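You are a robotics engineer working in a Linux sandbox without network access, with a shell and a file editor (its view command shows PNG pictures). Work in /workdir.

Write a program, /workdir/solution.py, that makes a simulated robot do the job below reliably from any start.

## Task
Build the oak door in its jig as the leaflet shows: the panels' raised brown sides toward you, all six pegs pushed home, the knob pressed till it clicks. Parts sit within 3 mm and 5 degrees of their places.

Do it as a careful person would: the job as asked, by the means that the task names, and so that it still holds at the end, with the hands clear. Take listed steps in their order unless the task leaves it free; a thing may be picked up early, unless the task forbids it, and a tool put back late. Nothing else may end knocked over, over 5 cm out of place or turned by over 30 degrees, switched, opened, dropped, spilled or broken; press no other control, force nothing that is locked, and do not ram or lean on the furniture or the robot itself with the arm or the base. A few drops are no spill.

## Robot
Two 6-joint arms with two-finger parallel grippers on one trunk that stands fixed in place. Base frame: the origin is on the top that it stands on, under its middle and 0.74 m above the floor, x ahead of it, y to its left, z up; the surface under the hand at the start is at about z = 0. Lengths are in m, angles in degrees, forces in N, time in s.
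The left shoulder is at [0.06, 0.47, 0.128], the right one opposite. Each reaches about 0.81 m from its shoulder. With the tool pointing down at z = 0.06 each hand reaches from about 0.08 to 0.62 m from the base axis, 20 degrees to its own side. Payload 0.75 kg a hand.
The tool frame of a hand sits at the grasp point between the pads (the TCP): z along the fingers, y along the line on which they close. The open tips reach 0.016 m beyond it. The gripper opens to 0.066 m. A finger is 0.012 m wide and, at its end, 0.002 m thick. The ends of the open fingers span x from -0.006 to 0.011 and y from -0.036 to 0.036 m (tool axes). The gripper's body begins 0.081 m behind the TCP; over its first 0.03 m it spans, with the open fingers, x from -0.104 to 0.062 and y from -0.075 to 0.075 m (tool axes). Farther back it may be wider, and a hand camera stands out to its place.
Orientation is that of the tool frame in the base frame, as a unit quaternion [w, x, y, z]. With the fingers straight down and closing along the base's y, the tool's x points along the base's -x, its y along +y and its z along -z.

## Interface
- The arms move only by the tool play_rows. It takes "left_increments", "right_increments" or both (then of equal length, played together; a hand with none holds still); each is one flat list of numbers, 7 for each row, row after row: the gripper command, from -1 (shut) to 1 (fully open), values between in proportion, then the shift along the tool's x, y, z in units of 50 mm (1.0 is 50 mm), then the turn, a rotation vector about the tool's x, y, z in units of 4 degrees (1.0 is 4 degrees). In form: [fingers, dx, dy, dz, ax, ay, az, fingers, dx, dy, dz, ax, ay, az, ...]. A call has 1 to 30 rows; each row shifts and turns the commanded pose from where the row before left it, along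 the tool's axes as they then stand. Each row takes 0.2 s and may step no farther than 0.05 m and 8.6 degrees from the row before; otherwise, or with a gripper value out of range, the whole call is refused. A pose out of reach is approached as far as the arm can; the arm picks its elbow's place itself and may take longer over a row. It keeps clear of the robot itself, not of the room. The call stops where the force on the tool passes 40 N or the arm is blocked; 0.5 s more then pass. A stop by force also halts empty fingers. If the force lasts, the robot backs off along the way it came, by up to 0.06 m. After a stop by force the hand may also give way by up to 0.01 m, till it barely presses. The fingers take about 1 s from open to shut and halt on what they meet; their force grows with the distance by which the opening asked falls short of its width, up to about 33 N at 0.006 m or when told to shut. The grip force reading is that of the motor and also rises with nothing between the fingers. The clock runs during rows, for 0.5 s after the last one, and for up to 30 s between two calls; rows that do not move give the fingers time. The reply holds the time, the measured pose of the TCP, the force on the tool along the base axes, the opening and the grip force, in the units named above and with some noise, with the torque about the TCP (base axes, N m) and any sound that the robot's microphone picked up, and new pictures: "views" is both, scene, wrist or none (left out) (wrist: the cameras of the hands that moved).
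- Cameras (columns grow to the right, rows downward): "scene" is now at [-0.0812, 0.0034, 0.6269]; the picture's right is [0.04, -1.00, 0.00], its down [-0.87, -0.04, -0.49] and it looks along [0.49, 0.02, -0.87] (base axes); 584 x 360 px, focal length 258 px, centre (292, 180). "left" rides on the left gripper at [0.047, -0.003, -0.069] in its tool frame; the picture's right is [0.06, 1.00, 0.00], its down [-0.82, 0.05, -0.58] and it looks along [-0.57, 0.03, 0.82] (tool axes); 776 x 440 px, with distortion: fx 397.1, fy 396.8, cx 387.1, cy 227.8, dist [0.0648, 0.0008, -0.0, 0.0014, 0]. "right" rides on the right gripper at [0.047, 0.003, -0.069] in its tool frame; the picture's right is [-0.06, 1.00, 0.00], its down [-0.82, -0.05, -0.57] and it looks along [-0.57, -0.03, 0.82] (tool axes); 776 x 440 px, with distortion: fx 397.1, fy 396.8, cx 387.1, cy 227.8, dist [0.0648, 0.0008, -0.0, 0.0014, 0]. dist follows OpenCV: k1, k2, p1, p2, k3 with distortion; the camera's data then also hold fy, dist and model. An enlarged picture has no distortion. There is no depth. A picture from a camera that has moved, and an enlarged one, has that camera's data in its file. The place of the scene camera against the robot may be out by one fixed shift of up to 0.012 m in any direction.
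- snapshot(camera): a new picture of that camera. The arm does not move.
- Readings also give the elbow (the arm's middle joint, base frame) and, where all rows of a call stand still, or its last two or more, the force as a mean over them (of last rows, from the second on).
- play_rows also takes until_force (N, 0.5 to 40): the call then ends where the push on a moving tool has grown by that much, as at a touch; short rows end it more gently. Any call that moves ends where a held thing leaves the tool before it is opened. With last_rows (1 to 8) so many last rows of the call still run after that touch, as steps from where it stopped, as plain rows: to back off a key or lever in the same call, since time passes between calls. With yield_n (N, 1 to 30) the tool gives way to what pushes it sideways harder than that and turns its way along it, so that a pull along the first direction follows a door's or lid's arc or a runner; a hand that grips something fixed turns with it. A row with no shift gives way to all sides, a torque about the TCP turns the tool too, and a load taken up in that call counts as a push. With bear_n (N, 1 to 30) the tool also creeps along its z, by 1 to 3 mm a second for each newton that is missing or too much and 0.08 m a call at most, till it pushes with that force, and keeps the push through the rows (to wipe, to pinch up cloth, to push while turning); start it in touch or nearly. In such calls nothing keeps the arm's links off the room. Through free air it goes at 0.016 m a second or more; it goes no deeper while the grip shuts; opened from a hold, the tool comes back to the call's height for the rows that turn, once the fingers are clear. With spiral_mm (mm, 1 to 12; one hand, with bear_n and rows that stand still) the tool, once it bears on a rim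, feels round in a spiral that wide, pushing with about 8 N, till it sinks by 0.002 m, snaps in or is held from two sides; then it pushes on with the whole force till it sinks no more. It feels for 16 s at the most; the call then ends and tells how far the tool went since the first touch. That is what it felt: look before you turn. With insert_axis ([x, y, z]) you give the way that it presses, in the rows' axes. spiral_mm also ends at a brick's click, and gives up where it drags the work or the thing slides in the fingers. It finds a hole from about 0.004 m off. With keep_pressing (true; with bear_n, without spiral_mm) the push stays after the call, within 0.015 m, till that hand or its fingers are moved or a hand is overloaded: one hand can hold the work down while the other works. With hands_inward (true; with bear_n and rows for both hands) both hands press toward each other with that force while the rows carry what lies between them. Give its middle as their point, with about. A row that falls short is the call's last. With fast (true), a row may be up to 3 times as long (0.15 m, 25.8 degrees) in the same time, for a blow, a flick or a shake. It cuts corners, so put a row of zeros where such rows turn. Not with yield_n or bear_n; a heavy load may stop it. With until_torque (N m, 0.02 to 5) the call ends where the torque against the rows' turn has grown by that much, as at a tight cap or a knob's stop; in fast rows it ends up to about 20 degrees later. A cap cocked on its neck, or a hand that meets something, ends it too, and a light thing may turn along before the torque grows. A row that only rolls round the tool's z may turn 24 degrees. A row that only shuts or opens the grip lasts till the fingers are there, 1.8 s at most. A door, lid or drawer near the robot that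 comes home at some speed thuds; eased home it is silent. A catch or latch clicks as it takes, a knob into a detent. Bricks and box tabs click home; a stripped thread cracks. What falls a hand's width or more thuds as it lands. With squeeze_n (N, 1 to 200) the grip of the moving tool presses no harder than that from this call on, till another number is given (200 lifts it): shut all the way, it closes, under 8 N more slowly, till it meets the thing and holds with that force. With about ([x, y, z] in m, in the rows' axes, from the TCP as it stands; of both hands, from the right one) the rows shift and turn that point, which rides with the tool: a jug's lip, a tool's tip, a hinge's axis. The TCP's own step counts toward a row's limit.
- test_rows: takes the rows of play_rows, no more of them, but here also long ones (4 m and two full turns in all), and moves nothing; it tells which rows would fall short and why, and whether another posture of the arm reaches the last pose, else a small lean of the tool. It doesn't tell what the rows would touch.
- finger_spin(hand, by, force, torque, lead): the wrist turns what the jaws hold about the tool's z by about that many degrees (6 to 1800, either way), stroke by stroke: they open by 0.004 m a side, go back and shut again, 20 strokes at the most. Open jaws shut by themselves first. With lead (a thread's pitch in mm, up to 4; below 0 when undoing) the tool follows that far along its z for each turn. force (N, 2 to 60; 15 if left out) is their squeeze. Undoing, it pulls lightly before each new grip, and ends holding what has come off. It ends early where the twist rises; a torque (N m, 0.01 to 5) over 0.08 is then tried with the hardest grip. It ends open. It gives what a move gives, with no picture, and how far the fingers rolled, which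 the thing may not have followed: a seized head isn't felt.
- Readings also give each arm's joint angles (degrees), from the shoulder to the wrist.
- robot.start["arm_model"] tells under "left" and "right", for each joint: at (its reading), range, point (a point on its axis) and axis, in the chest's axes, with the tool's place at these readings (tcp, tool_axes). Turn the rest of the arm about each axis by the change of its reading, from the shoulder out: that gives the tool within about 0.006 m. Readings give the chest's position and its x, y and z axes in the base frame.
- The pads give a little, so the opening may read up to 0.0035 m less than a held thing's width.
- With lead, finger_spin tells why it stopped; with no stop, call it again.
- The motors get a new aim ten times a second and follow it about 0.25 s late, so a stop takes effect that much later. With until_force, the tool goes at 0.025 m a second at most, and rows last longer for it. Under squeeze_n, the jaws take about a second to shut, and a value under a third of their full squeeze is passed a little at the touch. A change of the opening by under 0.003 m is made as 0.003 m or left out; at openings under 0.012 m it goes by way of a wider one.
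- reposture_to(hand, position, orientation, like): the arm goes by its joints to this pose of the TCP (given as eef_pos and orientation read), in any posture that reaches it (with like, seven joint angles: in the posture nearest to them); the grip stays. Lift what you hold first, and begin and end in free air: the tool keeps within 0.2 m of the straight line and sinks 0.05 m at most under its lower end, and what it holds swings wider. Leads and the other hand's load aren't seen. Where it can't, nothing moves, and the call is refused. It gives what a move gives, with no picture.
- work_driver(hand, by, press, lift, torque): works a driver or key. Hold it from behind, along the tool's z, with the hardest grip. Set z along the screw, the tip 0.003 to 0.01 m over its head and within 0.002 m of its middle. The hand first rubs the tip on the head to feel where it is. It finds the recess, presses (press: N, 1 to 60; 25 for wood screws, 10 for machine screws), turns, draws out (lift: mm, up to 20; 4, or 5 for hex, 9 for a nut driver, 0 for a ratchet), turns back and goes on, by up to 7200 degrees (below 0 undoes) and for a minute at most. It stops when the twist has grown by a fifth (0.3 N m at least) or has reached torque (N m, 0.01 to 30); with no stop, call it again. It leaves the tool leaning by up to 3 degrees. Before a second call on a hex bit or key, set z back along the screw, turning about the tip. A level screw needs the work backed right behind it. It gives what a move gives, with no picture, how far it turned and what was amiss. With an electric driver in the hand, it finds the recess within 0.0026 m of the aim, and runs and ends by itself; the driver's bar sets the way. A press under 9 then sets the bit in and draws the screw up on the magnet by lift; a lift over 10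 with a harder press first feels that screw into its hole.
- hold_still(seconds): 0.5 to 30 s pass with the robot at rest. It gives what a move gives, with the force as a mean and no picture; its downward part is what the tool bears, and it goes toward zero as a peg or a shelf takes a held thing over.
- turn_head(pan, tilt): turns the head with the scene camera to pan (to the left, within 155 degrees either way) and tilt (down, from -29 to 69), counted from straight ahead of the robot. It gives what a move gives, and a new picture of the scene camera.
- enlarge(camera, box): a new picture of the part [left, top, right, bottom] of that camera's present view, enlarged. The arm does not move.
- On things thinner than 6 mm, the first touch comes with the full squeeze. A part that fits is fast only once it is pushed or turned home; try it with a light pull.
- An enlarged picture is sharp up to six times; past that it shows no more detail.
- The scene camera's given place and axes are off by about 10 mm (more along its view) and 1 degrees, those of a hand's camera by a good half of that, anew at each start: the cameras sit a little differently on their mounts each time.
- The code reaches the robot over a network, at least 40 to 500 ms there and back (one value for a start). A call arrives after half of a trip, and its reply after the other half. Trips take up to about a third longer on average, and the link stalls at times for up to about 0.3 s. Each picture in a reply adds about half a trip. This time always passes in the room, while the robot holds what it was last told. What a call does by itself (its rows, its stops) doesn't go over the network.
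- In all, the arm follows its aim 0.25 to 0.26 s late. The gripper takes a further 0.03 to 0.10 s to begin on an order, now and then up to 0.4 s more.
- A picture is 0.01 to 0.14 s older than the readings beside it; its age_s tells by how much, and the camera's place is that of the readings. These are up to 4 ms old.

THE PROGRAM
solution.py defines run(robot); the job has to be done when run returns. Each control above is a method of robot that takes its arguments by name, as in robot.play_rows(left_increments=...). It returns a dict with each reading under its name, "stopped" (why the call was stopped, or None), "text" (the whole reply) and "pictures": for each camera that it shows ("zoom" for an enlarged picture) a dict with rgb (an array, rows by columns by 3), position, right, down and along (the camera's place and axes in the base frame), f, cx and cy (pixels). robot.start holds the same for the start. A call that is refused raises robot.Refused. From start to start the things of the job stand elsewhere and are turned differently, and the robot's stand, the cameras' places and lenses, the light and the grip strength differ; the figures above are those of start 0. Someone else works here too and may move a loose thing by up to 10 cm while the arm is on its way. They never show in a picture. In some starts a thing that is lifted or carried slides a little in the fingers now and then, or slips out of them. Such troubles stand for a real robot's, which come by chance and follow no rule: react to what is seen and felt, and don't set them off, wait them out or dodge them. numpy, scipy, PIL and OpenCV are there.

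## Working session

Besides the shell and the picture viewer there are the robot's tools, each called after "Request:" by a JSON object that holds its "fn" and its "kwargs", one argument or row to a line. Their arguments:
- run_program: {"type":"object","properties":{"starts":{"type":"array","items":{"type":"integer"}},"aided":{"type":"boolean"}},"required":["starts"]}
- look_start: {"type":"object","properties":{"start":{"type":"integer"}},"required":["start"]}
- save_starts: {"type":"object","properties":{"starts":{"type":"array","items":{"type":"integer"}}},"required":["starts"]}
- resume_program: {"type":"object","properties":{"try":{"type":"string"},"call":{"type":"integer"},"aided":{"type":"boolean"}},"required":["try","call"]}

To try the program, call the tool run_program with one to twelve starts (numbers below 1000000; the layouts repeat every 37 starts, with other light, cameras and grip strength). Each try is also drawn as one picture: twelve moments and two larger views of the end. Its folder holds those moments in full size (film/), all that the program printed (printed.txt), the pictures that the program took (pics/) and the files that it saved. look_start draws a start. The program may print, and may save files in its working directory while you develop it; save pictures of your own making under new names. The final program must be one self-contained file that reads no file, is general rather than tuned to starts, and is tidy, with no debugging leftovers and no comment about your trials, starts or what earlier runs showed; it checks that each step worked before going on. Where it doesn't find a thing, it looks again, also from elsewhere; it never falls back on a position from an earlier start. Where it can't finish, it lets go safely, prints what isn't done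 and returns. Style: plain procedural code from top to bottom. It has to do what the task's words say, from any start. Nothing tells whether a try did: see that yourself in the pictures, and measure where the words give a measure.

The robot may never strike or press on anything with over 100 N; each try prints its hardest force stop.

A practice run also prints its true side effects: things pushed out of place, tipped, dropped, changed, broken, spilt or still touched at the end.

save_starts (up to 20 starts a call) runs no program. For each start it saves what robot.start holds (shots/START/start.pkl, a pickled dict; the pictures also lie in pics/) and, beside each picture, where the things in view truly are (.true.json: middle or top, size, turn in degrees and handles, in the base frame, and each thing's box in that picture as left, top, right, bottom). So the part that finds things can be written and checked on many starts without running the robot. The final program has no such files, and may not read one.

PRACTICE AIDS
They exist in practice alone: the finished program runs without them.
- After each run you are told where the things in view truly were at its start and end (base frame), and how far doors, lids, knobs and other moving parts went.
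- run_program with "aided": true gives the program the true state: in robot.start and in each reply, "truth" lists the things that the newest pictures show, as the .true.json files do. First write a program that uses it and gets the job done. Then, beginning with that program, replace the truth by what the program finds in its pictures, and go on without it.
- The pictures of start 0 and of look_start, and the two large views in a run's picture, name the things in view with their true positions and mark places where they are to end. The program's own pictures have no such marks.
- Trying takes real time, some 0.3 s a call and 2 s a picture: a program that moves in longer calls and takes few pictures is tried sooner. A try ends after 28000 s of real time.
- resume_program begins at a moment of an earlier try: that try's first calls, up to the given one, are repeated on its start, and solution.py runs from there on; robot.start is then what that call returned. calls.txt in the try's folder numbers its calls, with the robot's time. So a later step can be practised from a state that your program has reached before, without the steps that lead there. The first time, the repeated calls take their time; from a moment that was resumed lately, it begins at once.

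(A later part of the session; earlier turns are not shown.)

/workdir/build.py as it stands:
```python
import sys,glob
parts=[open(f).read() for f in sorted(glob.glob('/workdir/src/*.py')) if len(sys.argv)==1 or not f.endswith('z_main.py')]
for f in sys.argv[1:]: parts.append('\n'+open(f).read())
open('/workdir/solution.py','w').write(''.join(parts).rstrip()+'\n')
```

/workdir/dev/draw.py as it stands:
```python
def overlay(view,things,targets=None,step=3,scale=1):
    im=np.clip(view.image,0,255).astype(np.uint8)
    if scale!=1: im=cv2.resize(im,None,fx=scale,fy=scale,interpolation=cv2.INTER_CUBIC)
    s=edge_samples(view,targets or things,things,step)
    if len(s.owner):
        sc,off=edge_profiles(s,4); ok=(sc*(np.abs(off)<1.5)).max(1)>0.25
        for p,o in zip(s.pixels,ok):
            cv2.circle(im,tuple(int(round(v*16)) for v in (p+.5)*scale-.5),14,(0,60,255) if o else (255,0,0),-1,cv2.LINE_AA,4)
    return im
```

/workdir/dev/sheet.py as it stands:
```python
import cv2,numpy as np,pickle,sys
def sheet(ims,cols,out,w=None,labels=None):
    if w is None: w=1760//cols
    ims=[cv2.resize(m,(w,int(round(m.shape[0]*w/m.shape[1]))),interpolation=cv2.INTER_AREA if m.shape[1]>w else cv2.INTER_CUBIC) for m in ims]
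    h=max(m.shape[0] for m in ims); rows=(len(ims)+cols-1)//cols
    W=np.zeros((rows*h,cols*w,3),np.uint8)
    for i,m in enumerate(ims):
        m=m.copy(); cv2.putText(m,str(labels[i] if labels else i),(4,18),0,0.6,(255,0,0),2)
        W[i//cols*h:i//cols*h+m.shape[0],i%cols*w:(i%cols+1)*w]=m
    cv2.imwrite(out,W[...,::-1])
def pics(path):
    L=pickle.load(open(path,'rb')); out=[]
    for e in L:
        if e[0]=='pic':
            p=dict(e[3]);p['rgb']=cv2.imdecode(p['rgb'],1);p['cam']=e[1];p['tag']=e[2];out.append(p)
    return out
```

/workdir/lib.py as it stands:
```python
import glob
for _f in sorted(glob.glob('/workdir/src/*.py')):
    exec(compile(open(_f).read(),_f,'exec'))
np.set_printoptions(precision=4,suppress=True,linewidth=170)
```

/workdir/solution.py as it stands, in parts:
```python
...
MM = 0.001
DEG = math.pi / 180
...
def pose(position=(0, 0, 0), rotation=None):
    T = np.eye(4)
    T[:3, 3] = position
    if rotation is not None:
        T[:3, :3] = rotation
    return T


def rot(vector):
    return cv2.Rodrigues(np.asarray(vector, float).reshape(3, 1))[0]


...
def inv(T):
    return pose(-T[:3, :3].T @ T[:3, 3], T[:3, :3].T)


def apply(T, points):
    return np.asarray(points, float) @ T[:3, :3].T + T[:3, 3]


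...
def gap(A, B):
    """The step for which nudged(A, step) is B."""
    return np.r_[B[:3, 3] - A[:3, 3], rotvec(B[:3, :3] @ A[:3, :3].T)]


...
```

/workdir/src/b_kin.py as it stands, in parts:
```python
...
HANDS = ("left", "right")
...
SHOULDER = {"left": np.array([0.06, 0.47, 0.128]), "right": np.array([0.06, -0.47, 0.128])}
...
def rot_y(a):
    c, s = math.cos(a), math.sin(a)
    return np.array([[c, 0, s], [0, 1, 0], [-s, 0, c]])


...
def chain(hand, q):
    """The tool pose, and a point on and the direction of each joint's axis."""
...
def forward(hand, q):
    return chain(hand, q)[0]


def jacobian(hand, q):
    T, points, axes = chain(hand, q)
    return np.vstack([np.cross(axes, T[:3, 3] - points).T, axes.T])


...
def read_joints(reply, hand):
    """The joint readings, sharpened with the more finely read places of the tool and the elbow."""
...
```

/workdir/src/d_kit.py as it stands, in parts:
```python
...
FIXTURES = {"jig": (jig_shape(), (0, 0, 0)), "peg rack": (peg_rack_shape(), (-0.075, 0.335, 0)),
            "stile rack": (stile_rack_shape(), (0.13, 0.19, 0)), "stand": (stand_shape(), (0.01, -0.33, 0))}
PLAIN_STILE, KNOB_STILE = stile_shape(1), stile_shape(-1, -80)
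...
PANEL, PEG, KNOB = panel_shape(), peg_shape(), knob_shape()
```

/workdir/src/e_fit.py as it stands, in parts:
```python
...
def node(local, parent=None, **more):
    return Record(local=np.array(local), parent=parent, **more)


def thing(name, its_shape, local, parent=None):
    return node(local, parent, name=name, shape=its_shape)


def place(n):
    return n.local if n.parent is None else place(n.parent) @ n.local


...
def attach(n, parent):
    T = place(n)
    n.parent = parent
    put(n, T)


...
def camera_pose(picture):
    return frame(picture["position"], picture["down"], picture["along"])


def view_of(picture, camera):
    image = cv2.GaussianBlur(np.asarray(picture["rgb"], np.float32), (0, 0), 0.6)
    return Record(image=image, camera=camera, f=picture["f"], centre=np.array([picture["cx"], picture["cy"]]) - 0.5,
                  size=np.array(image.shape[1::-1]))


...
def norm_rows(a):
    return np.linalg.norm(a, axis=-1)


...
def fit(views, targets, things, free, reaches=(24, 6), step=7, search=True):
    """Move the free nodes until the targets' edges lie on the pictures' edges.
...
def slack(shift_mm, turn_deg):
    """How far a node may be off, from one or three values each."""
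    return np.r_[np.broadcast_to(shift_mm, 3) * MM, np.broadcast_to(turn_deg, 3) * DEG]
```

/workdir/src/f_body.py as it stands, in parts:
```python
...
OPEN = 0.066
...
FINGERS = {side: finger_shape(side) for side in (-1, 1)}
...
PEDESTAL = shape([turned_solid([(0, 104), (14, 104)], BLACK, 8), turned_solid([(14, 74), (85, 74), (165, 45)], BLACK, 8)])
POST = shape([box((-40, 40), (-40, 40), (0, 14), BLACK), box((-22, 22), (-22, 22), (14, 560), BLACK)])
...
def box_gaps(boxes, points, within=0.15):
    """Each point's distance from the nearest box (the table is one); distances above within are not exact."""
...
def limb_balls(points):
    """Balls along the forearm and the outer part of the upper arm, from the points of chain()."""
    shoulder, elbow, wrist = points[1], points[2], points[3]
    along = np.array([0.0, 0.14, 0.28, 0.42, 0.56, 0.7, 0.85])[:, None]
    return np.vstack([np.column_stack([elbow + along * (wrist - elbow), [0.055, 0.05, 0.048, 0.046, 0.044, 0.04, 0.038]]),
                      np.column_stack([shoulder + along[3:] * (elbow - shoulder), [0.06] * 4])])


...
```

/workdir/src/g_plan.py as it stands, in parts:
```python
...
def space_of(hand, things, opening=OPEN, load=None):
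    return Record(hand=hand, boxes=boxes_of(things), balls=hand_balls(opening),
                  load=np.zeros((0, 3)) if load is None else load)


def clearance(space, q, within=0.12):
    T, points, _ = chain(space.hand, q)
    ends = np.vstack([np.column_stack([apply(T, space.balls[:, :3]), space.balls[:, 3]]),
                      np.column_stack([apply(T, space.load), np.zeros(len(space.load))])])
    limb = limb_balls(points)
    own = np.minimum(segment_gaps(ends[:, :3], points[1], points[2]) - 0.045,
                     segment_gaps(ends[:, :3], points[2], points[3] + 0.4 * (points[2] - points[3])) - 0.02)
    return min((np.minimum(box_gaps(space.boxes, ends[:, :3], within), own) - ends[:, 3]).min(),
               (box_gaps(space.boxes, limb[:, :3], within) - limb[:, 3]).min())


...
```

```bash
cd /workdir && sed -i "s/pose(truth_of(r,'leaf')\[0\]\['centre'\]\[:2\]+\[0\])/pose(K+(0.31,-0.06,0))/; s/box((-100,100),(-215,215),(0,270),BLACK)/box((-120,120),(-300,300),(0,270),BLACK)/" dev/collect2.py && cat > dev/mock0.py <<'E'
import pickle,json,sys,numpy as np,time,os
class M:
    Refused=Exception
    def __init__(s,n):
        s.start=pickle.load(open(f'/workdir/shots/{n}/start.pkl','rb'));s.start['truth']=json.load(open(f'/workdir/shots/{n}/pics/000_scene.true.json'))['things'];s.n=0;s.rows=0
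    def __getattr__(s,k):
        def f(**a):
            s.n+=1;s.rows+=sum(len(v)//7 for k,v in a.items() if 'incr' in k);return s.start
        return f
g={};exec(open('/workdir/solution.py').read(),g);os.chdir('/tmp')
for n in sys.argv[1:]:
    t=time.time();m=M(int(n));g['run'](m);print(n,m.n,m.rows,time.time()-t)
E
python3 build.py dev/simple.py dev/collect2.py && python3 dev/mock0.py 24 14 16
```

```text
Still running in the background as job /tmp/bash_jobs.1000/fa38b22db7ef (pid 1943).
```

```bash
cd /workdir && cat /tmp/bash_jobs.1000/fa38b22db7ef/stdout /tmp/bash_jobs.1000/fa38b22db7ef/stderr; kill -- -$(cat /tmp/bash_jobs.1000/fa38b22db7ef/pid); timeout -s INT 20 python3 dev/mock0.py 24 2>&1 | tail -12
```

```text
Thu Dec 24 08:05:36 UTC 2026
  File "/workdir/dev/mock0.py", line 12, in <module>
    t=time.time();m=M(int(n));g['run'](m);print(n,m.n,m.rows,time.time()-t)
                              ~~~~~~~~^^^
  File "<string>", line 842, in run
  File "<string>", line 734, in joint_way
  File "<string>", line 719, in grow
  File "<string>", line 704, in free_until
  File "<string>", line 697, in spare
  File "<string>", line 677, in clearance
  File "<string>", line 685, in segment_gaps
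  File "<string>", line 458, in norm_rows
KeyboardInterrupt
```

```bash
cd /workdir && cat > /tmp/t.py <<'E'
from lib import *
import time
K=np.array([0.35,-0.02,0])
things=[thing(n,s,pose(K+p)) for n,(s,p) in FIXTURES.items()]
things+=[thing('ped',PEDESTAL,pose(SHOULDER[h]*(1,1,0),rot_y(-90*DEG))) for h in HANDS]+[thing('post',POST,pose())]
sp=space_of('left',things);q=np.array([10,-25,105,0,95,0])*DEG
t=time.time()
for i in range(100): c=clearance(sp,q)
print(c,(time.time()-t)/100)
T,points,_=chain('left',q);print(T,points)
print(box_gaps(sp.boxes,limb_balls(points)[:,:3]))
E
PYTHONPATH=. timeout 60 python3 /tmp/t.py
```

```text
Traceback (most recent call last):
  File "/tmp/t.py", line 1, in <module>
    from lib import *
  File "/workdir/lib.py", line 3, in <module>
    exec(compile(open(_f).read(),_f,'exec'))
    ~~~~^^^^^^^^^^^^^^^^^^^^^^^^^^^^^^^^^^^^
  File "/workdir/src/a_geom.py", line 5, in <module>
    import cv2
ModuleNotFoundError: No module named 'cv2'
```

```bash
cd /workdir && echo $PYTHONPATH; cat > py <<'E'
#!/bin/bash
# usage: ./py [seconds] script args  (or script on stdin with -)
T=120; if [[ $1 =~ ^[0-9]+$ ]]; then T=$1; shift; fi
cd /workdir; OMP_NUM_THREADS=1 OPENBLAS_NUM_THREADS=1 PYTHONPATH=/workdir:/workdir/dev:$PYTHONPATH timeout -s INT $T python3 "$@"
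E
chmod +x py; ./py /tmp/t.py
```

```text
0.02776488651101451 0.00012842655181884765
[[-0.9811 -0.1736  0.0858  0.2964]
 [-0.173   0.9848  0.0151  0.5117]
 [-0.0872  0.     -0.9962  0.2781]
 [ 0.      0.      0.      1.    ]] [[ 0.06    0.47    0.128 ]
 [ 0.06    0.47    0.128 ]
 [-0.0117  0.4574  0.4251]
 [ 0.2792  0.5087  0.4772]
 [ 0.2792  0.5087  0.4772]
 [ 0.2792  0.5087  0.4772]]
[0.2601 0.2674 0.2746 0.2819 0.2899 0.3027 0.3218 0.0878 0.1294 0.1709 0.2155]
```

```bash
cd /workdir && ./py - <<'E'
s=open('src/g_plan.py').read()
s=s.replace("""    return min((np.minimum(box_gaps(space.boxes, ends[:, :3], within), own) - ends[:, 3]).min(),
               (box_gaps(space.boxes, limb[:, :3], within) - limb[:, 3]).min())""","""    return min((box_gaps(space.boxes, ends[:, :3], within) - ends[:, 3]).min(), 6 * (own - ends[:, 3]).min(),
               (box_gaps(space.boxes, limb[:, :3], within) - limb[:, 3]).min())""")
open('src/g_plan.py','w').write(s)
E
python3 build.py dev/simple.py dev/collect2.py && ./py 100 dev/mock0.py 24 14 16 2>&1 | tail
```

```text
    t=time.time();m=M(int(n));g['run'](m);print(n,m.n,m.rows,time.time()-t)
                              ~~~~~~~~^^^
  File "<string>", line 842, in run
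  File "<string>", line 734, in joint_way
  File "<string>", line 720, in grow
  File "<string>", line 689, in travel
  File "<string>", line 47, in norm
    ret = sqrt(sqnorm)
KeyboardInterrupt
```

```bash
cd /workdir && sed -i 's/shoulder + along\[3:\] \* (elbow - shoulder), \[0.06\] \* 4/shoulder + along[4:] * (elbow - shoulder), [0.045] * 3/' src/f_body.py && python3 build.py dev/simple.py dev/collect2.py && ./py 100 dev/mock0.py 24 14 16 2>&1 | tail
```

```text
24 289 1619 3.690655469894409
14 287 1563 3.913421630859375
16 289 1668 5.202692270278931
```

Request:
{"fn": "run_program", "kwargs": {
  "starts": [24,3,14,16,18],
  "aided": true
}}

```text
start 24: the program ran to its end; ended at 520 s after 289 calls; force stops 0; side effects: none; picture: runs/008_start24/film.png
truly, at the start (base frame, m): plain door stile middle [0.45, 0.17, 0.031], turned -90.0 degrees; knob stile middle [0.51, 0.17, 0.031], turned -90.0 degrees; end rail middle [0.194, -0.085, 0.01], turned 23.0 degrees; double-grooved rail middle [0.187, -0.257, 0.01], turned -29.0 degrees; end rail middle [0.487, -0.264, 0.01], turned 44.0 degrees; raised door panel middle [0.358, -0.35, 0.08], turned -90.0 degrees; raised door panel middle [0.433, -0.35, 0.08], turned -90.0 degrees; walnut peg middle [0.277, 0.248, 0.03], turned -90.0 degrees; walnut peg middle [0.277, 0.292, 0.03], turned -90.0 degrees; walnut peg middle [0.277, 0.338, 0.03], turned -90.0 degrees; walnut peg middle [0.277, 0.383, 0.03], turned -90.0 degrees; walnut peg middle [0.367, 0.247, 0.03], turned -90.0 degrees; walnut peg middle [0.367, 0.293, 0.03], turned -90.0 degrees; door knob middle [0.356, 0.383, 0.029], turned -90.0 degrees; door leaflet middle [0.68, -0.079, 0.133], turned -90.0 degrees
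truly, at the end (base frame, m): plain door stile middle [0.45, 0.17, 0.031], turned -90.0 degrees; knob stile middle [0.51, 0.17, 0.031], turned -90.0 degrees; end rail middle [0.194, -0.085, 0.01], turned 23.0 degrees; double-grooved rail middle [0.187, -0.257, 0.01], turned -29.0 degrees; end rail middle [0.487, -0.264, 0.01], turned 44.0 degrees; raised door panel middle [0.358, -0.35, 0.08], turned -90.0 degrees; raised door panel middle [0.433, -0.35, 0.08], turned -90.0 degrees; walnut peg middle [0.277, 0.248, 0.03], turned -90.0 degrees; walnut peg middle [0.277, 0.292, 0.03], turned -90.0 degrees; walnut peg middle [0.277, 0.338, 0.03], turned -90.0 degrees; walnut peg middle [0.277, 0.383, 0.03], turned -90.0 degrees; walnut peg middle [0.367, 0.247, 0.03], turned -90.0 degrees; walnut peg middle [0.367, 0.293, 0.03], turned -90.0 degrees; door knob middle [0.356, 0.383, 0.029], turned -90.0 degrees

start 3: the program ran to its end; ended at 473 s after 294 calls; force stops 0; side effects: none; picture: runs/008_start3/film.png
truly, at the start (base frame, m): plain door stile middle [0.4, 0.176, 0.031], turned -90.0 degrees; knob stile middle [0.46, 0.17, 0.031], turned -90.0 degrees; end rail middle [0.079, -0.259, 0.01], turned -23.0 degrees; double-grooved rail middle [0.417, -0.236, 0.012], turned -118.0 degrees; end rail middle [0.434, -0.072, 0.01], turned 139.0 degrees; raised door panel middle [0.308, -0.35, 0.08], turned -90.0 degrees; raised door panel middle [0.383, -0.35, 0.08], turned -90.0 degrees; walnut peg middle [0.227, 0.248, 0.03], turned -90.0 degrees; walnut peg middle [0.227, 0.292, 0.03], turned -90.0 degrees; walnut peg middle [0.227, 0.338, 0.03], turned -90.0 degrees; walnut peg middle [0.227, 0.383, 0.03], turned -90.0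 degrees; walnut peg middle [0.317, 0.247, 0.03], turned -90.0 degrees; walnut peg middle [0.317, 0.293, 0.03], turned -90.0 degrees; door knob middle [0.306, 0.383, 0.029], turned -90.0 degrees; door leaflet middle [0.624, -0.08, 0.133], turned -90.0 degrees
truly, at the end (base frame, m): plain door stile middle [0.4, 0.176, 0.031], turned -90.0 degrees; knob stile middle [0.46, 0.17, 0.031], turned -90.0 degrees; end rail middle [0.079, -0.259, 0.01], turned -23.0 degrees; double-grooved rail middle [0.417, -0.236, 0.012], turned -118.0 degrees; end rail middle [0.434, -0.072, 0.01], turned 139.0 degrees; raised door panel middle [0.308, -0.35, 0.08], turned -90.0 degrees; raised door panel middle [0.383, -0.35, 0.08], turned -90.0 degrees; walnut peg middle [0.227, 0.248, 0.03], turned -90.0 degrees; walnut peg middle [0.227, 0.292, 0.03], turned -90.0 degrees; walnut peg middle [0.227, 0.338, 0.03], turned -90.0 degrees; walnut peg middle [0.227, 0.383, 0.03], turned -90.0 degrees; walnut peg middle [0.317, 0.247, 0.03], turned -90.0 degrees; walnut peg middle [0.317, 0.293, 0.03], turned -90.0 degrees; door knob middle [0.306, 0.383, 0.029], turned -90.0 degrees

start 14: the program ran to its end; ended at 436 s after 287 calls; force stops 0; side effects: none; picture: runs/008_start14/film.png
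truly, at the start (base frame, m): plain door stile middle [0.45, 0.02, 0.031], turned -90.0 degrees; knob stile middle [0.51, 0.02, 0.031], turned -90.0 degrees; end rail middle [0.142, -0.144, 0.01], turned -124.0 degrees; double-grooved rail middle [0.483, -0.296, 0.01], turned 3.0 degrees; end rail middle [0.557, -0.547, 0.01], turned 45.0 degrees; raised door panel middle [0.358, -0.5, 0.08], turned -90.0 degrees; raised door panel middle [0.433, -0.5, 0.08], turned -90.0 degrees; walnut peg middle [0.277, 0.098, 0.03], turned -90.0 degrees; walnut peg middle [0.277, 0.143, 0.03], turned -90.0 degrees; walnut peg middle [0.277, 0.188, 0.03], turned -90.0 degrees; walnut peg middle [0.277, 0.233, 0.03], turned -90.0 degrees; walnut peg middle [0.367, 0.098, 0.03], turned -90.0 degrees; walnut peg middle [0.367, 0.143, 0.03], turned -90.0 degrees; door knob middle [0.356, 0.233, 0.029], turned -90.0 degrees; door leaflet middle [0.662, -0.198, 0.133], turned -86.0 degrees
truly, at the end (base frame, m): plain door stile middle [0.45, 0.02, 0.031], turned -90.0 degrees; knob stile middle [0.51, 0.02, 0.031], turned -90.0 degrees; end rail middle [0.142, -0.144, 0.01], turned -124.0 degrees; double-grooved rail middle [0.483, -0.296, 0.01], turned 3.0 degrees; end rail middle [0.557, -0.547, 0.01], turned 45.0 degrees; raised door panel middle [0.358, -0.5, 0.08], turned -90.0 degrees; raised door panel middle [0.433, -0.5, 0.08], turned -90.0 degrees; walnut peg middle [0.277, 0.098, 0.03], turned -90.0 degrees; walnut peg middle [0.277, 0.143, 0.03], turned -90.0 degrees; walnut peg middle [0.277, 0.188, 0.03], turned -90.0 degrees; walnut peg middle [0.277, 0.233, 0.03], turned -90.0 degrees; walnut peg middle [0.367, 0.098, 0.03], turned -90.0 degrees; walnut peg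 middle [0.367, 0.143, 0.03], turned -90.0 degrees; door knob middle [0.356, 0.233, 0.029], turned -90.0 degrees

start 16: the program ran to its end; ended at 440 s after 289 calls; force stops 0; side effects: none; picture: runs/008_start16/film.png
truly, at the start (base frame, m): plain door stile middle [0.45, 0.32, 0.031], turned -90.0 degrees; knob stile middle [0.51, 0.32, 0.031], turned -90.0 degrees; end rail middle [0.488, 0.013, 0.01], turned 42.0 degrees; double-grooved rail middle [0.135, -0.198, 0.01], turned 163.0 degrees; end rail middle [0.131, 0.181, 0.01], turned -163.0 degrees; raised door panel middle [0.358, -0.2, 0.08], turned -90.0 degrees; raised door panel middle [0.433, -0.2, 0.08], turned -90.0 degrees; walnut peg middle [0.277, 0.398, 0.03], turned -90.0 degrees; walnut peg middle [0.277, 0.442, 0.03], turned -90.0 degrees; walnut peg middle [0.277, 0.488, 0.03], turned -90.0 degrees; walnut peg middle [0.277, 0.533, 0.03], turned -90.0 degrees; walnut peg middle [0.367, 0.397, 0.03], turned -90.0 degrees; walnut peg middle [0.367, 0.443, 0.03], turned -90.0 degrees; door knob middle [0.356, 0.533, 0.029], turned -90.0 degrees
truly, at the end (base frame, m): plain door stile middle [0.45, 0.32, 0.031], turned -90.0 degrees; knob stile middle [0.51, 0.32, 0.031], turned -90.0 degrees; end rail middle [0.488, 0.013, 0.01], turned 42.0 degrees; double-grooved rail middle [0.135, -0.198, 0.01], turned 163.0 degrees; end rail middle [0.131, 0.181, 0.01], turned -163.0 degrees; raised door panel middle [0.358, -0.2, 0.08], turned -90.0 degrees; raised door panel middle [0.433, -0.2, 0.08], turned -90.0 degrees; walnut peg middle [0.277, 0.398, 0.03], turned -90.0 degrees; walnut peg middle [0.277, 0.442, 0.03], turned -90.0 degrees; walnut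 peg middle [0.277, 0.488, 0.03], turned -90.0 degrees; walnut peg middle [0.277, 0.533, 0.03], turned -90.0 degrees; walnut peg middle [0.367, 0.397, 0.03], turned -90.0 degrees; walnut peg middle [0.367, 0.443, 0.03], turned -90.0 degrees; door knob middle [0.356, 0.533, 0.029], turned -90.0 degrees; door leaflet middle [0.645, 0.167, 0.133], turned -87.0 degrees

start 18: the program ran to its end; ended at 545 s after 291 calls; force stops 0; side effects: none; picture: runs/008_start18/film.png
truly, at the start (base frame, m): plain door stile middle [0.4, 0.17, 0.031], turned -90.0 degrees; knob stile middle [0.46, 0.17, 0.031], turned -90.0 degrees; end rail middle [0.454, -0.207, 0.01], turned -171.0 degrees; double-grooved rail middle [0.07, -0.267, 0.01], turned 14.0 degrees; end rail middle [0.433, -0.436, 0.01], turned 136.0 degrees; raised door panel middle [0.308, -0.35, 0.08], turned -90.0 degrees; raised door panel middle [0.383, -0.35, 0.08], turned -90.0 degrees; walnut peg middle [0.227, 0.248, 0.03], turned -90.0 degrees; walnut peg middle [0.227, 0.292, 0.03], turned -90.0 degrees; walnut peg middle [0.227, 0.338, 0.03], turned -90.0 degrees; walnut peg middle [0.227, 0.383, 0.03], turned -90.0 degrees; walnut peg middle [0.317, 0.247, 0.03], turned -90.0 degrees; walnut peg middle [0.317, 0.293, 0.03], turned -90.0 degrees; door knob middle [0.306, 0.383, 0.029], turned -90.0 degrees; door leaflet middle [0.616, -0.084, 0.133], turned -87.0 degrees
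truly, at the end (base frame, m): plain door stile middle [0.4, 0.17, 0.031], turned -90.0 degrees; knob stile middle [0.46, 0.17, 0.031], turned -90.0 degrees; end rail middle [0.454, -0.207, 0.01], turned -171.0 degrees; double-grooved rail middle [0.07, -0.267, 0.01], turned 14.0 degrees; end rail middle [0.433, -0.436, 0.01], turned 136.0 degrees; raised door panel middle [0.308, -0.35, 0.08], turned -90.0 degrees; raised door panel middle [0.383, -0.35, 0.08], turned -90.0 degrees; walnut peg middle [0.227, 0.248, 0.03], turned -90.0 degrees; walnut peg middle [0.227, 0.292, 0.03], turned -90.0 degrees; walnut peg middle [0.227, 0.338, 0.03], turned -90.0 degrees; walnut peg middle [0.227, 0.383, 0.03], turned -90.0 degrees; walnut peg middle [0.317, 0.247, 0.03], turned -90.0 degrees; walnut peg middle [0.317, 0.293, 0.03], turned -90.0 degrees; door knob middle [0.306, 0.383, 0.029], turned -90.0 degrees
```

```bash
cd /workdir && cat > dev/loc2.py <<'E'
from lib import *
exec(open('dev/simple.py').read()); exec(open('dev/draw.py').read())
from sheet import sheet
import sys,pickle
def world(truth):
    k=[t for t in truth if t['name']=='door knob'][0]['centre']
    K=np.round((np.array(k)-(0.006,0.403,0.029))/0.01)*0.01;K[2]=0
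    th=[thing(n,s,pose(K+p)) for n,(s,p) in FIXTURES.items()]
    th+=[thing(f'p{x}',PANEL,pose(K+(x,-0.33,0.0795))) for x in (0.01,0.085)]
    for t in truth:
        if 'stile' in t['name']: th.append(thing(t['name'],PLAIN_STILE if 'plain' in t['name'] else KNOB_STILE,pose(t['centre'][:2]+[0.0305])))
    th+=[thing(f'peg{i}',PEG,pose(K+(x,y,0.0297))) for i,(x,y) in enumerate([(-.075,.2675),(-.075,.3125),(-.075,.3575),(-.075,.4025),(.015,.2675),(.015,.3125)])]
    return K,th
if __name__=='__main__':
  for S in sys.argv[1:]:
    L=pickle.load(open(f'runs/008_start{S}/log.pkl','rb'))
    K,th=world([e for e in L if e[0]=='truth'][0][1])
    out=[];ims=[]
    for e in L:
        if e[0]=='move': mv=e
        if e[0]=='pic' and e[2].startswith('w'):
            h=e[1];p=dict(e[3]);p['rgb']=cv2.imdecode(p['rgb'],1)
            q=read_joints(mv[3],h);T0=forward(h,q)
            best=None
            for k,dq in enumerate([(0,0,0,0,0,0),(0,.5,.5,0,2.5*np.sign(q[4]),0),(0,.5,.5,2,2.5*np.sign(q[4]),0),(0,.5,.5,-2,2.5*np.sign(q[4]),0)]):
                tool=node(forward(h,q+np.array(dq)*DEG));cam=node(inv(T0)@camera_pose(p),tool)
                wr=node(place(tool)@pose((0,0,-0.2)));attach(tool,wr)
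                F=[thing(f'f{s}',FINGERS[s],pose((0,s*OPEN/2,0)),tool) for s in (-1,1)]
                v=view_of(p,cam)
                r=fit([v],th,th+F,[(wr,slack(7,2.5))],reaches=(70,20),step=9)
                r=fit([v],th,th+F,[(wr,slack(7,2.5))],reaches=(8,4),step=6)
                if best is None or r.overall>best[0].overall: best=(r,place(cam),v,F)
                if r.overall>0.6: break
            r,C,v,F=best
            out.append(dict(h=h,tag=e[2],q=q,C0=camera_pose(p),C=C,share=r.overall,n=r.total,way=mv[4],doubt=r.doubt[0]))
            ims.append(overlay(v,th+F,th))
    pickle.dump(out,open(f'/tmp/loc{S}.pkl','wb'))
    print(S,np.round([o['share'] for o in out],2))
    o=np.argsort([o['share'] for o in out])[:12]
    sheet([ims[i] for i in o],3,f'v/l{S}.png',labels=o)
E
(./py 560 dev/loc2.py 24 3 14 > /tmp/o1 2>&1 & ./py 560 dev/loc2.py 16 18 > /tmp/o2 2>&1; wait); cat /tmp/o1 /tmp/o2
```

```text
24 [0.83 0.81 0.84 0.85 0.8  0.82 0.81 0.78 0.81 0.79 0.91 0.81 0.82 0.81 0.88 0.78 0.75 0.78 0.85 0.83 0.79 0.86 0.85 0.8  0.79 0.82 0.82 0.81 0.84 0.81 0.85 0.83 0.82
 0.81 0.81 0.82 0.61 0.85 0.83 0.76 0.76 0.75 0.82 0.8  0.83 0.85 0.74 0.76 0.75 0.81 0.81 0.81 0.81 0.78 0.74 0.81 0.76 0.84 0.84 0.78 0.78 0.78 0.78 0.84 0.83 0.74
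 0.86 0.73 0.74 0.73 0.86 0.85 0.85 0.81 0.85 0.86 0.85 0.83 0.8  0.85 0.8  0.84 0.82 0.8 ]
Traceback (most recent call last):
  File "/workdir/dev/loc2.py", line 40, in <module>
    sheet([ims[i] for i in o],3,f'v/l{S}.png',labels=o)
    ~~~~~^^^^^^^^^^^^^^^^^^^^^^^^^^^^^^^^^^^^^^^^^^^^^^
  File "/workdir/dev/sheet.py", line 8, in sheet
    m=m.copy(); cv2.putText(m,str(labels[i] if labels else i),(4,18),0,0.6,(255,0,0),2)
                                               ^^^^^^
ValueError: The truth value of an array with more than one element is ambiguous. Use a.any() or a.all()
16 [0.83 0.87 0.83 0.86 0.83 0.84 0.83 0.77 0.83 0.88 0.82 0.83 0.85 0.84 0.85 0.15 0.83 0.85 0.84 0.67 0.87 0.73 0.86 0.43 0.31 0.7  0.74 0.76 0.79 0.77 0.84 0.71 0.8
 0.78 0.66 0.87 0.81 0.8  0.83 0.9  0.89 0.9  0.86 0.85 0.8  0.8  0.78 0.79 0.83 0.81 0.84 0.83 0.86 0.69 0.74 0.69 0.81 0.82 0.78 0.83 0.84 0.85 0.84 0.87 0.82 0.88
 0.87 0.82 0.81 0.83 0.84 0.62 0.   0.86 0.87 0.86 0.86 0.87 0.82 0.78 0.76 0.77 0.84 0.84]
Traceback (most recent call last):
  File "/workdir/dev/loc2.py", line 40, in <module>
    sheet([ims[i] for i in o],3,f'v/l{S}.png',labels=o)
    ~~~~~^^^^^^^^^^^^^^^^^^^^^^^^^^^^^^^^^^^^^^^^^^^^^^
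  File "/workdir/dev/sheet.py", line 8, in sheet
    m=m.copy(); cv2.putText(m,str(labels[i] if labels else i),(4,18),0,0.6,(255,0,0),2)
                                               ^^^^^^
ValueError: The truth value of an array with more than one element is ambiguous. Use a.any() or a.all()
```

```bash
cd /workdir && sed -i 's/labels=o)/labels=list(o))/' dev/loc2.py && (./py 500 dev/loc2.py 3 14 > /tmp/o1 2>&1 & ./py 500 dev/loc2.py 16 18 > /tmp/o2 2>&1; wait); cat > dev/arm1.py <<'E'
from lib import *
import pickle
exec(open('dev/simple.py').read())
# gravity moments per joint for unit masses
def moments(h,q):
    T,P,A=chain(h,q)
    cs=[(1,(P[1]+P[2])/2,0.8),(2,P[2]+0.4*(P[3]-P[2]),0.75),(5,apply(T,(-0.012,0,-0.125)),0.85)]
    tau=np.zeros(6)
    for last,c,m in cs:
        for j in range(last+1): tau[j]+=np.cross(c-P[j],(0,0,-9.81*m))@A[j]
    return tau
if __name__=='__main__':
  for S in (24,3):
    O=pickle.load(open(f'/tmp/loc{S}.pkl','rb'))
    for h in HANDS:
        print(S,h)
        for i,o in enumerate(O):
            if o['h']==h and o['tag']=='w+':
                a,b=o,O[i+1]
                J=jacobian(h,a['q']); T=forward(h,a['q'])
                ea=gap(forward(h,a['q']),a['C']@inv(a['C0'])@forward(h,a['q']));eb=gap(forward(h,b['q']),b['C']@inv(b['C0'])@forward(h,b['q']))
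                print(' dq',np.round((a['q']-b['q'])/DEG,2),'derr',np.round(np.linalg.solve(J,ea-eb)/DEG,2),'tau',np.round(moments(h,a['q']),2),'err',np.round(np.linalg.solve(J,ea)/DEG,1))
E
./py dev/arm1.py
```

```text
24 left
 dq [-0.4   1.21 -0.94  0.3  -0.71 -0.31] derr [-0.07  0.04  0.12 -0.07  0.16  0.07] tau [ 0.    4.26  3.35  0.18 -0.17 -0.05] err [ 2.5  2.9 -2.1 -3.6  2.6  0.5]
 dq [-0.21 -1.45 -0.66  0.16 -0.54 -0.08] derr [ 0.01  0.02 -0.01 -0.02 -0.    0.07] tau [ 0.    7.51  3.35  0.13 -0.02 -0.02] err [ 1.   1.2 -0.7 -2.6  1.9 -1.7]
 dq [ 0.12  0.9  -0.93  0.8  -0.43 -0.41] derr [ 0.03  0.08 -0.04  0.07 -0.04 -0.04] tau [ 0.    7.59  3.3  -0.33 -0.07 -0.03] err [ 2.2 -1.1  3.2 -2.9 -0.4 -2.5]
 dq [ 0.39 -1.4  -0.81 -0.29  0.51  0.39] derr [ 0.05  0.01 -0.01  0.02 -0.04  0.17] tau [ 0.    4.58  3.16 -0.16 -0.15  0.03] err [ 3.3  1.   0.3 -2.1  0.8  0.4]
 dq [-0.04 -1.43 -0.69 -0.41 -0.2   0.58] derr [ 0.18 -0.03 -0.09  1.86  0.01 -1.6 ] tau [ 0.    1.28  3.5   0.   -0.49 -0.04] err [  5.1   4.1  -0.6  17.8   7.8 -20.5]
 dq [-0.33 -1.9  -0.82  0.2  -0.6   0.12] derr [-0.04  0.02  0.05  0.04 -0.03  0.04] tau [ 0.    6.01  2.97  0.37 -0.27 -0.03] err [ 0.2  2.1 -1.2 -2.5  1.8 -1.6]
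24 right
 dq [ 0.23  1.55  0.85 -0.44 -0.78  0.21] derr [-0.04 -0.11  0.15  0.02 -0.25 -0.06] tau [ 0.    4.46  2.96  0.37 -0.17  0.03] err [ 0.4  1.8  1.3 -5.6 -2.2  1.6]
 dq [ 0.33  1.48 -0.51  0.1   0.4  -0.  ] derr [ 0.1   0.07  0.14 -0.23 -0.05  0.28] tau [ 0.    5.73  3.23  0.38 -0.08 -0.03] err [ 0.5  3.1 -1.2 -5.5 -1.3  0.8]
 dq [ 0.09 -2.09 -0.32  0.07 -0.64  0.5 ] derr [-0.02  0.16 -0.34  0.04  0.17  0.19] tau [ 0.    7.25  3.21  0.1  -0.18 -0.02] err [ 0.9  1.8 -0.  -5.2 -1.  -0.9]
 dq [-0.2   1.38  1.5  -0.23 -0.88  0.37] derr [-0.06 -0.41  0.69  0.05 -0.28 -0.46] tau [ 0.    7.54  3.32 -0.13 -0.05 -0.01] err [ 1.   0.6  2.  -4.7 -1.4 -1.7]
 dq [-0.26 -1.3   0.37 -0.34  0.51  0.2 ] derr [-0.12  0.04 -0.17  0.02  0.19 -0.04] tau [0.   2.7  3.55 0.06 0.21 0.03] err [-0.1  1.3  1.6 -2.7 -2.  -2.5]
 dq [ 0.22 -1.5   0.52 -0.18  0.33 -0.28] derr [-0.03  0.09 -0.18 -0.03  0.1   0.09] tau [0.   5.49 3.47 0.09 0.1  0.  ] err [ 0.3  2.7 -1.  -4.8 -0.5 -1.3]
3 left
 dq [-0.13  1.72  0.49  0.1   0.56  0.79] derr [ 0.15 -0.17  0.31 -0.3  -0.16  0.28] tau [0.   2.73 3.41 0.17 0.09 0.  ] err [ 1.6  0.1  2.1 -1.3 -2.9  5.3]
 dq [-0.34  0.99 -0.9  -0.22 -0.27 -0.51] derr [ 0.08  0.13 -0.29 -0.12  0.22  0.13] tau [ 0.    7.17  3.34 -0.05 -0.04  0.  ] err [-2.2 -1.9  4.6 -0.4 -6.5 -0. ]
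 dq [ 0.48  0.55 -0.51  0.07 -0.02  0.12] derr [ 0.03  0.05 -0.12 -0.02  0.08  0.02] tau [ 0.    6.31  3.32  0.11 -0.06  0.02] err [ 0.1 -1.2  3.7 -0.1 -4.6  3.6]
 dq [ 0.26 -1.82 -0.6  -0.36 -0.42  0.28] derr [-0.13  0.25 -0.28  0.13  0.18 -0.11] tau [ 0.    3.82  3.1  -0.28 -0.17  0.04] err [-2.6 -0.5  2.9 -0.6 -4.5 -0.9]
 dq [-0.19  1.05  0.33 -0.22 -1.22 -0.41] derr [-0.09 -0.02  0.01  0.09  0.02 -0.09] tau [ 0.    6.26  3.32  0.01 -0.01  0.  ] err [-0.2 -3.1  6.4 -0.7 -6.2  2.6]
 dq [ 0.35  1.43 -1.04 -0.88  0.26  0.81] derr [-0.16 -0.05  0.05 -0.03 -0.1  -0.04] tau [ 0.    2.99  3.13 -0.41  0.16  0.01] err [-0.4 -1.1  2.5  0.5 -1.   0.5]
3 right
 dq [ 0.42 -1.09 -0.93 -0.13 -0.37  0.48] derr [-0.01 -0.08  0.05  0.09 -0.03  0.02] tau [ 0.    2.13  2.63 -0.35 -0.36  0.04] err [ 1.7 -0.2  0.7  2.4 -0.3  6. ]
 dq [-0.41 -1.37  1.07  0.09  0.24  0.  ] derr [ 0.04  0.06 -0.02 -0.03  0.04  0.05] tau [ 0.    2.94  3.4   0.12  0.17 -0.01] err [-1.6  1.3  0.   1.1 -0.7  4.4]
 dq [ 0.47 -1.43  0.45 -0.01  0.71  0.51] derr [ 0.02 -0.04  0.07 -0.04 -0.06  0.  ] tau [ 0.    5.63  3.16  0.11 -0.09 -0.02] err [-1.5  0.1  1.   1.7  0.4  3.7]
 dq [-0.27  1.31  0.46  0.13 -0.27 -0.68] derr [ 0.02 -0.06  0.07 -0.04 -0.02  0.04] tau [ 0.    6.68  3.27 -0.17 -0.1   0.03] err [-0.8  0.2  0.8  1.1  0.6  4.1]
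 dq [-0.39 -1.47  0.77 -0.41  0.61 -0.44] derr [ 0.04 -0.01  0.   -0.01  0.01  0.02] tau [ 0.    6.11  3.12  0.16 -0.22 -0.01] err [-1.4 -0.3  1.5  0.9 -0.1  4.2]
 dq [-0.09  1.74  0.84 -0.28  0.06 -0.68] derr [ 0.04 -0.04  0.12 -0.14 -0.04  0.21] tau [ 0.    5.03  3.29  0.03  0.1  -0.02] err [-1.3  1.1 -0.2  1.3  0.1  4.3]
```

```bash
cd /workdir && cat > dev/arm2.py <<'E'
from arm1 import *
from scipy.optimize import least_squares
def data(S,h):
    O=[o for o in pickle.load(open(f'/tmp/loc{S}.pkl','rb')) if o['h']==h and o['share']>0.68 and o['n']>120]
    for o in O: o['tau']=moments(h,o['q']); o['E']=inv(forward(h,o['q']))@o['C0']
    return O
def P6(v): return pose(v[:3],rot(v[3:]))
FEAT={'off':lambda o:np.ones(6),'tau':lambda o:o['tau']/np.array([1,5,3,.3,.3,.05]),'sgn':lambda o:np.tanh(o['tau']/0.02),'q':lambda o:o['q']-(0,0,1.5,0,0,0),
      'sin':lambda o:np.sin(o['q']),'cos':lambda o:np.cos(o['q']),'sin2':lambda o:np.sin(2*o['q']),'cos2':lambda o:np.cos(2*o['q'])}
def solve(S,h,feats,base=True,show=False):
    O=data(S,h);F=np.array([[FEAT[f](o) for f in feats] for o in O]);n=len(feats)*6
    def errs(x):
        B=P6(x[n+6:]*base);out=[]
        for o,f in zip(O,F):
            T=B@forward(h,o['q']+(f*x[:n].reshape(-1,6)).sum(0))@o['E']@P6(x[n:n+6])
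            L=pose((0,0,0.2))
            out.append(gap(T@L,o['C']@L))
        return np.array(out)
    pr=np.r_[[3*DEG]*n,slack(5,1),slack(5,1)]
    r=least_squares(lambda x:np.r_[(errs(x)/slack(0.5,0.15)).ravel(),x/pr],np.zeros(n+12),loss='soft_l1',x_scale=pr)
    e=errs(r.x)
    if show:
        for f,v in zip(feats,r.x[:n].reshape(-1,6)): print('   ',f,np.round(v/DEG,2))
        print('    cam',np.round(r.x[n:n+6]/slack(1,1),2),'base',np.round(r.x[n+6:]/slack(1,1),2))
    return np.median(norm_rows(e[:,:3]))/MM,np.median(norm_rows(e[:,3:]))/DEG,e,O,r.x
if __name__=='__main__':
  for feats in (['off'],['off','tau'],['off','tau','sgn'],['off','tau','q'],['off','tau','sin','cos'],['off','tau','sin2','cos2']):
    print(feats,[tuple(np.round(solve(S,h,feats)[:2],2).tolist()) for S in (24,3,18) for h in HANDS])
E
./py 400 dev/arm2.py
```

```text
['off'] [(0.34, 0.08), (0.33, 0.13), (0.41, 0.19), (0.41, 0.13), (0.28, 0.1), (0.37, 0.16)]
['off', 'tau'] [(0.32, 0.07), (0.3, 0.13), (0.45, 0.19), (0.39, 0.11), (0.27, 0.08), (0.38, 0.13)]
['off', 'tau', 'sgn'] [(0.34, 0.08), (0.32, 0.13), (0.46, 0.19), (0.37, 0.12), (0.28, 0.08), (0.38, 0.13)]
['off', 'tau', 'q'] [(0.29, 0.07), (0.27, 0.11), (0.32, 0.2), (0.38, 0.11), (0.29, 0.08), (0.35, 0.13)]
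['off', 'tau', 'sin', 'cos'] [(0.36, 0.08), (0.31, 0.12), (0.31, 0.2), (0.36, 0.11), (0.28, 0.08), (0.36, 0.14)]
['off', 'tau', 'sin2', 'cos2'] [(0.3, 0.07), (0.31, 0.12), (0.37, 0.18), (0.33, 0.11), (0.28, 0.09), (0.35, 0.12)]
```

```bash
cd /workdir && ./py 500 - <<'E'
from arm2 import *
for S in (24,3,14,16,18):
    for h in HANDS:
        print(S,h); r=solve(S,h,['off','tau'],show=True); print('    ->',np.round(r[:2],2),'nobase',np.round(solve(S,h,['off','tau'],base=False)[:2],2),'90%',np.round(np.percentile(norm_rows(r[2][:,:3]),90)/MM,2))
E
```

```text
24 left
    off [ 1.48 -0.45 -0.15 -2.49  2.68 -1.94]
    tau [ 0.   -0.05  0.09  0.04 -0.03 -0.  ]
    cam [-2.13 -0.75 12.55  0.06  0.2   0.1 ] base [ 2.66  2.09  2.19 -0.18  0.5  -0.62]
    -> [0.32 0.07] nobase [1.93 0.83] 90% 1.12
24 right
    off [ 0.91  0.41 -0.07 -3.96  0.32 -0.4 ]
    tau [-0.    0.01  0.26  0.08  0.02  0.02]
    cam [-0.87 -0.31 16.48 -0.06 -0.47 -0.3 ] base [ 0.58  2.87 -0.06 -0.09 -0.51  0.43]
    -> [0.3  0.13] nobase [1.14 0.31] 90% 0.6
3 left
    off [-1.28  0.   -0.45  0.21 -2.62  2.02]
    tau [ 0.   -0.05  0.14  0.08  0.04  0.02]
    cam [-8.24  0.16 13.94 -0.47  0.31  0.65] base [-2.83  0.67  3.89 -0.24  0.28  1.  ]
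    -> [0.45 0.19] nobase [2.4  0.48] 90% 0.77
3 right
    off [-0.76 -0.39 -0.01  1.3   1.12  4.46]
    tau [-0.   -0.03  0.19  0.07  0.02  0.01]
    cam [-0.96 -4.29  6.86  0.35 -0.22  0.23] base [ 1.27 -0.7   1.91 -0.05  0.36  0.3 ]
    -> [0.39 0.11] nobase [0.8  0.39] 90% 0.56
14 left
    off [-0.58 -0.43  0.11  0.5  -1.69  3.38]
    tau [ 0.    0.    0.01  0.   -0.01 -0.01]
    cam [-1.55  2.8  -1.68  0.58 -0.34  0.17] base [-1.73 -1.86  0.62  0.04  0.4   0.45]
    -> [0.23 0.05] nobase [0.68 0.16] 90% 0.42
14 right
    off [-1.18 -0.16  0.03  3.43  0.62  1.14]
    tau [-0.    0.01  0.03  0.07  0.03  0.01]
    cam [-1.14  2.05 19.44 -0.19  0.31  0.39] base [ 1.07 -3.42  3.1   0.2   0.11  0.1 ]
    -> [0.33 0.12] nobase [1.06 0.33] 90% 0.55
16 left
    off [ 0.07 -0.01  0.04 -3.65 -2.52 -6.74]
    tau [ 0.   -0.07 -0.11  0.02  0.01  0.01]
    cam [-3.79 -2.1   1.82  0.49  0.09 -0.09] base [-1.71  3.69  2.63 -0.15  0.15  0.86]
    -> [0.43 0.11] nobase [2.5  0.28] 90% 0.64
16 right
    off [ 0.28  0.07  0.14 -3.05  1.51  1.76]
    tau [ 0.    0.02  0.14  0.04  0.02 -0.04]
    cam [ 2.5  -1.53 -8.07  0.18 -0.47 -0.11] base [ 1.36  1.69  0.52 -0.1  -0.15  0.63]
    -> [0.46 0.1 ] nobase [1.44 0.33] 90% 0.85
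18 left
    off [ 0.39  0.83  0.19 -2.08 -1.63  1.93]
    tau [ 0.   -0.07 -0.05 -0.01  0.02 -0.01]
    cam [-0.83  4.16  3.27 -0.64 -0.3  -0.03] base [-0.71  0.4   1.94 -0.15 -0.74  0.29]
    -> [0.27 0.08] nobase [0.72 0.38] 90% 0.51
18 right
    off [ 0.29  0.52 -0.05 -0.78 -0.95 -0.64]
    tau [ 0.   -0.07  0.38  0.08  0.    0.03]
    cam [ 3.57 -0.49 -1.57  0.39  0.37  0.03] base [-0.21  0.41  2.21  0.03 -0.51 -0.01]
    -> [0.38 0.13] nobase [0.73 0.28] 90% 0.6
```

```bash
cd /workdir && ./py - <<'E'
from sheet import *
ims=[];lab=[]
for S,h in ((14,'left'),(14,'right'),(16,'right')):
    P=[p for p in pics(f'runs/008_start{S}/log.pkl') if p['cam']==h and p['tag'] in('f','fz')]
    print([round(float(p['f']),1) for p in P[:2]],P[0]['cx'],P[0]['cy'])
    for i in (0,4,9): ims.append((255*(P[i]['rgb']/255.)**0.6).astype(np.uint8));lab.append(f'{S}{h}{i}')
sheet(ims,3,'v/a.png',labels=lab)
L=pickle.load(open('runs/008_start14/log.pkl','rb'))
for e in L:
    if e[0]=='move': m=e
    if e[0]=='pic' and e[2]=='f': print(m[3][e[1]+'_opening'],m[3][e[1]+'_finger_force'],end='; ')
E
```

```text
[406.7, 802.5] 388.4 228.7
[406.7, 802.5] 388.4 228.7
[406.7, 802.5] 388.4 228.7
0.0659 0.0; 0.0459 0.1; 0.023 0.1; 0.01 0.0; 0.0 19.4; 0.0656 0.0; 0.0659 0.0; 0.0459 0.0; 0.023 0.0; 0.01 0.0; 0.0 19.3; 0.0659 0.2; 
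```

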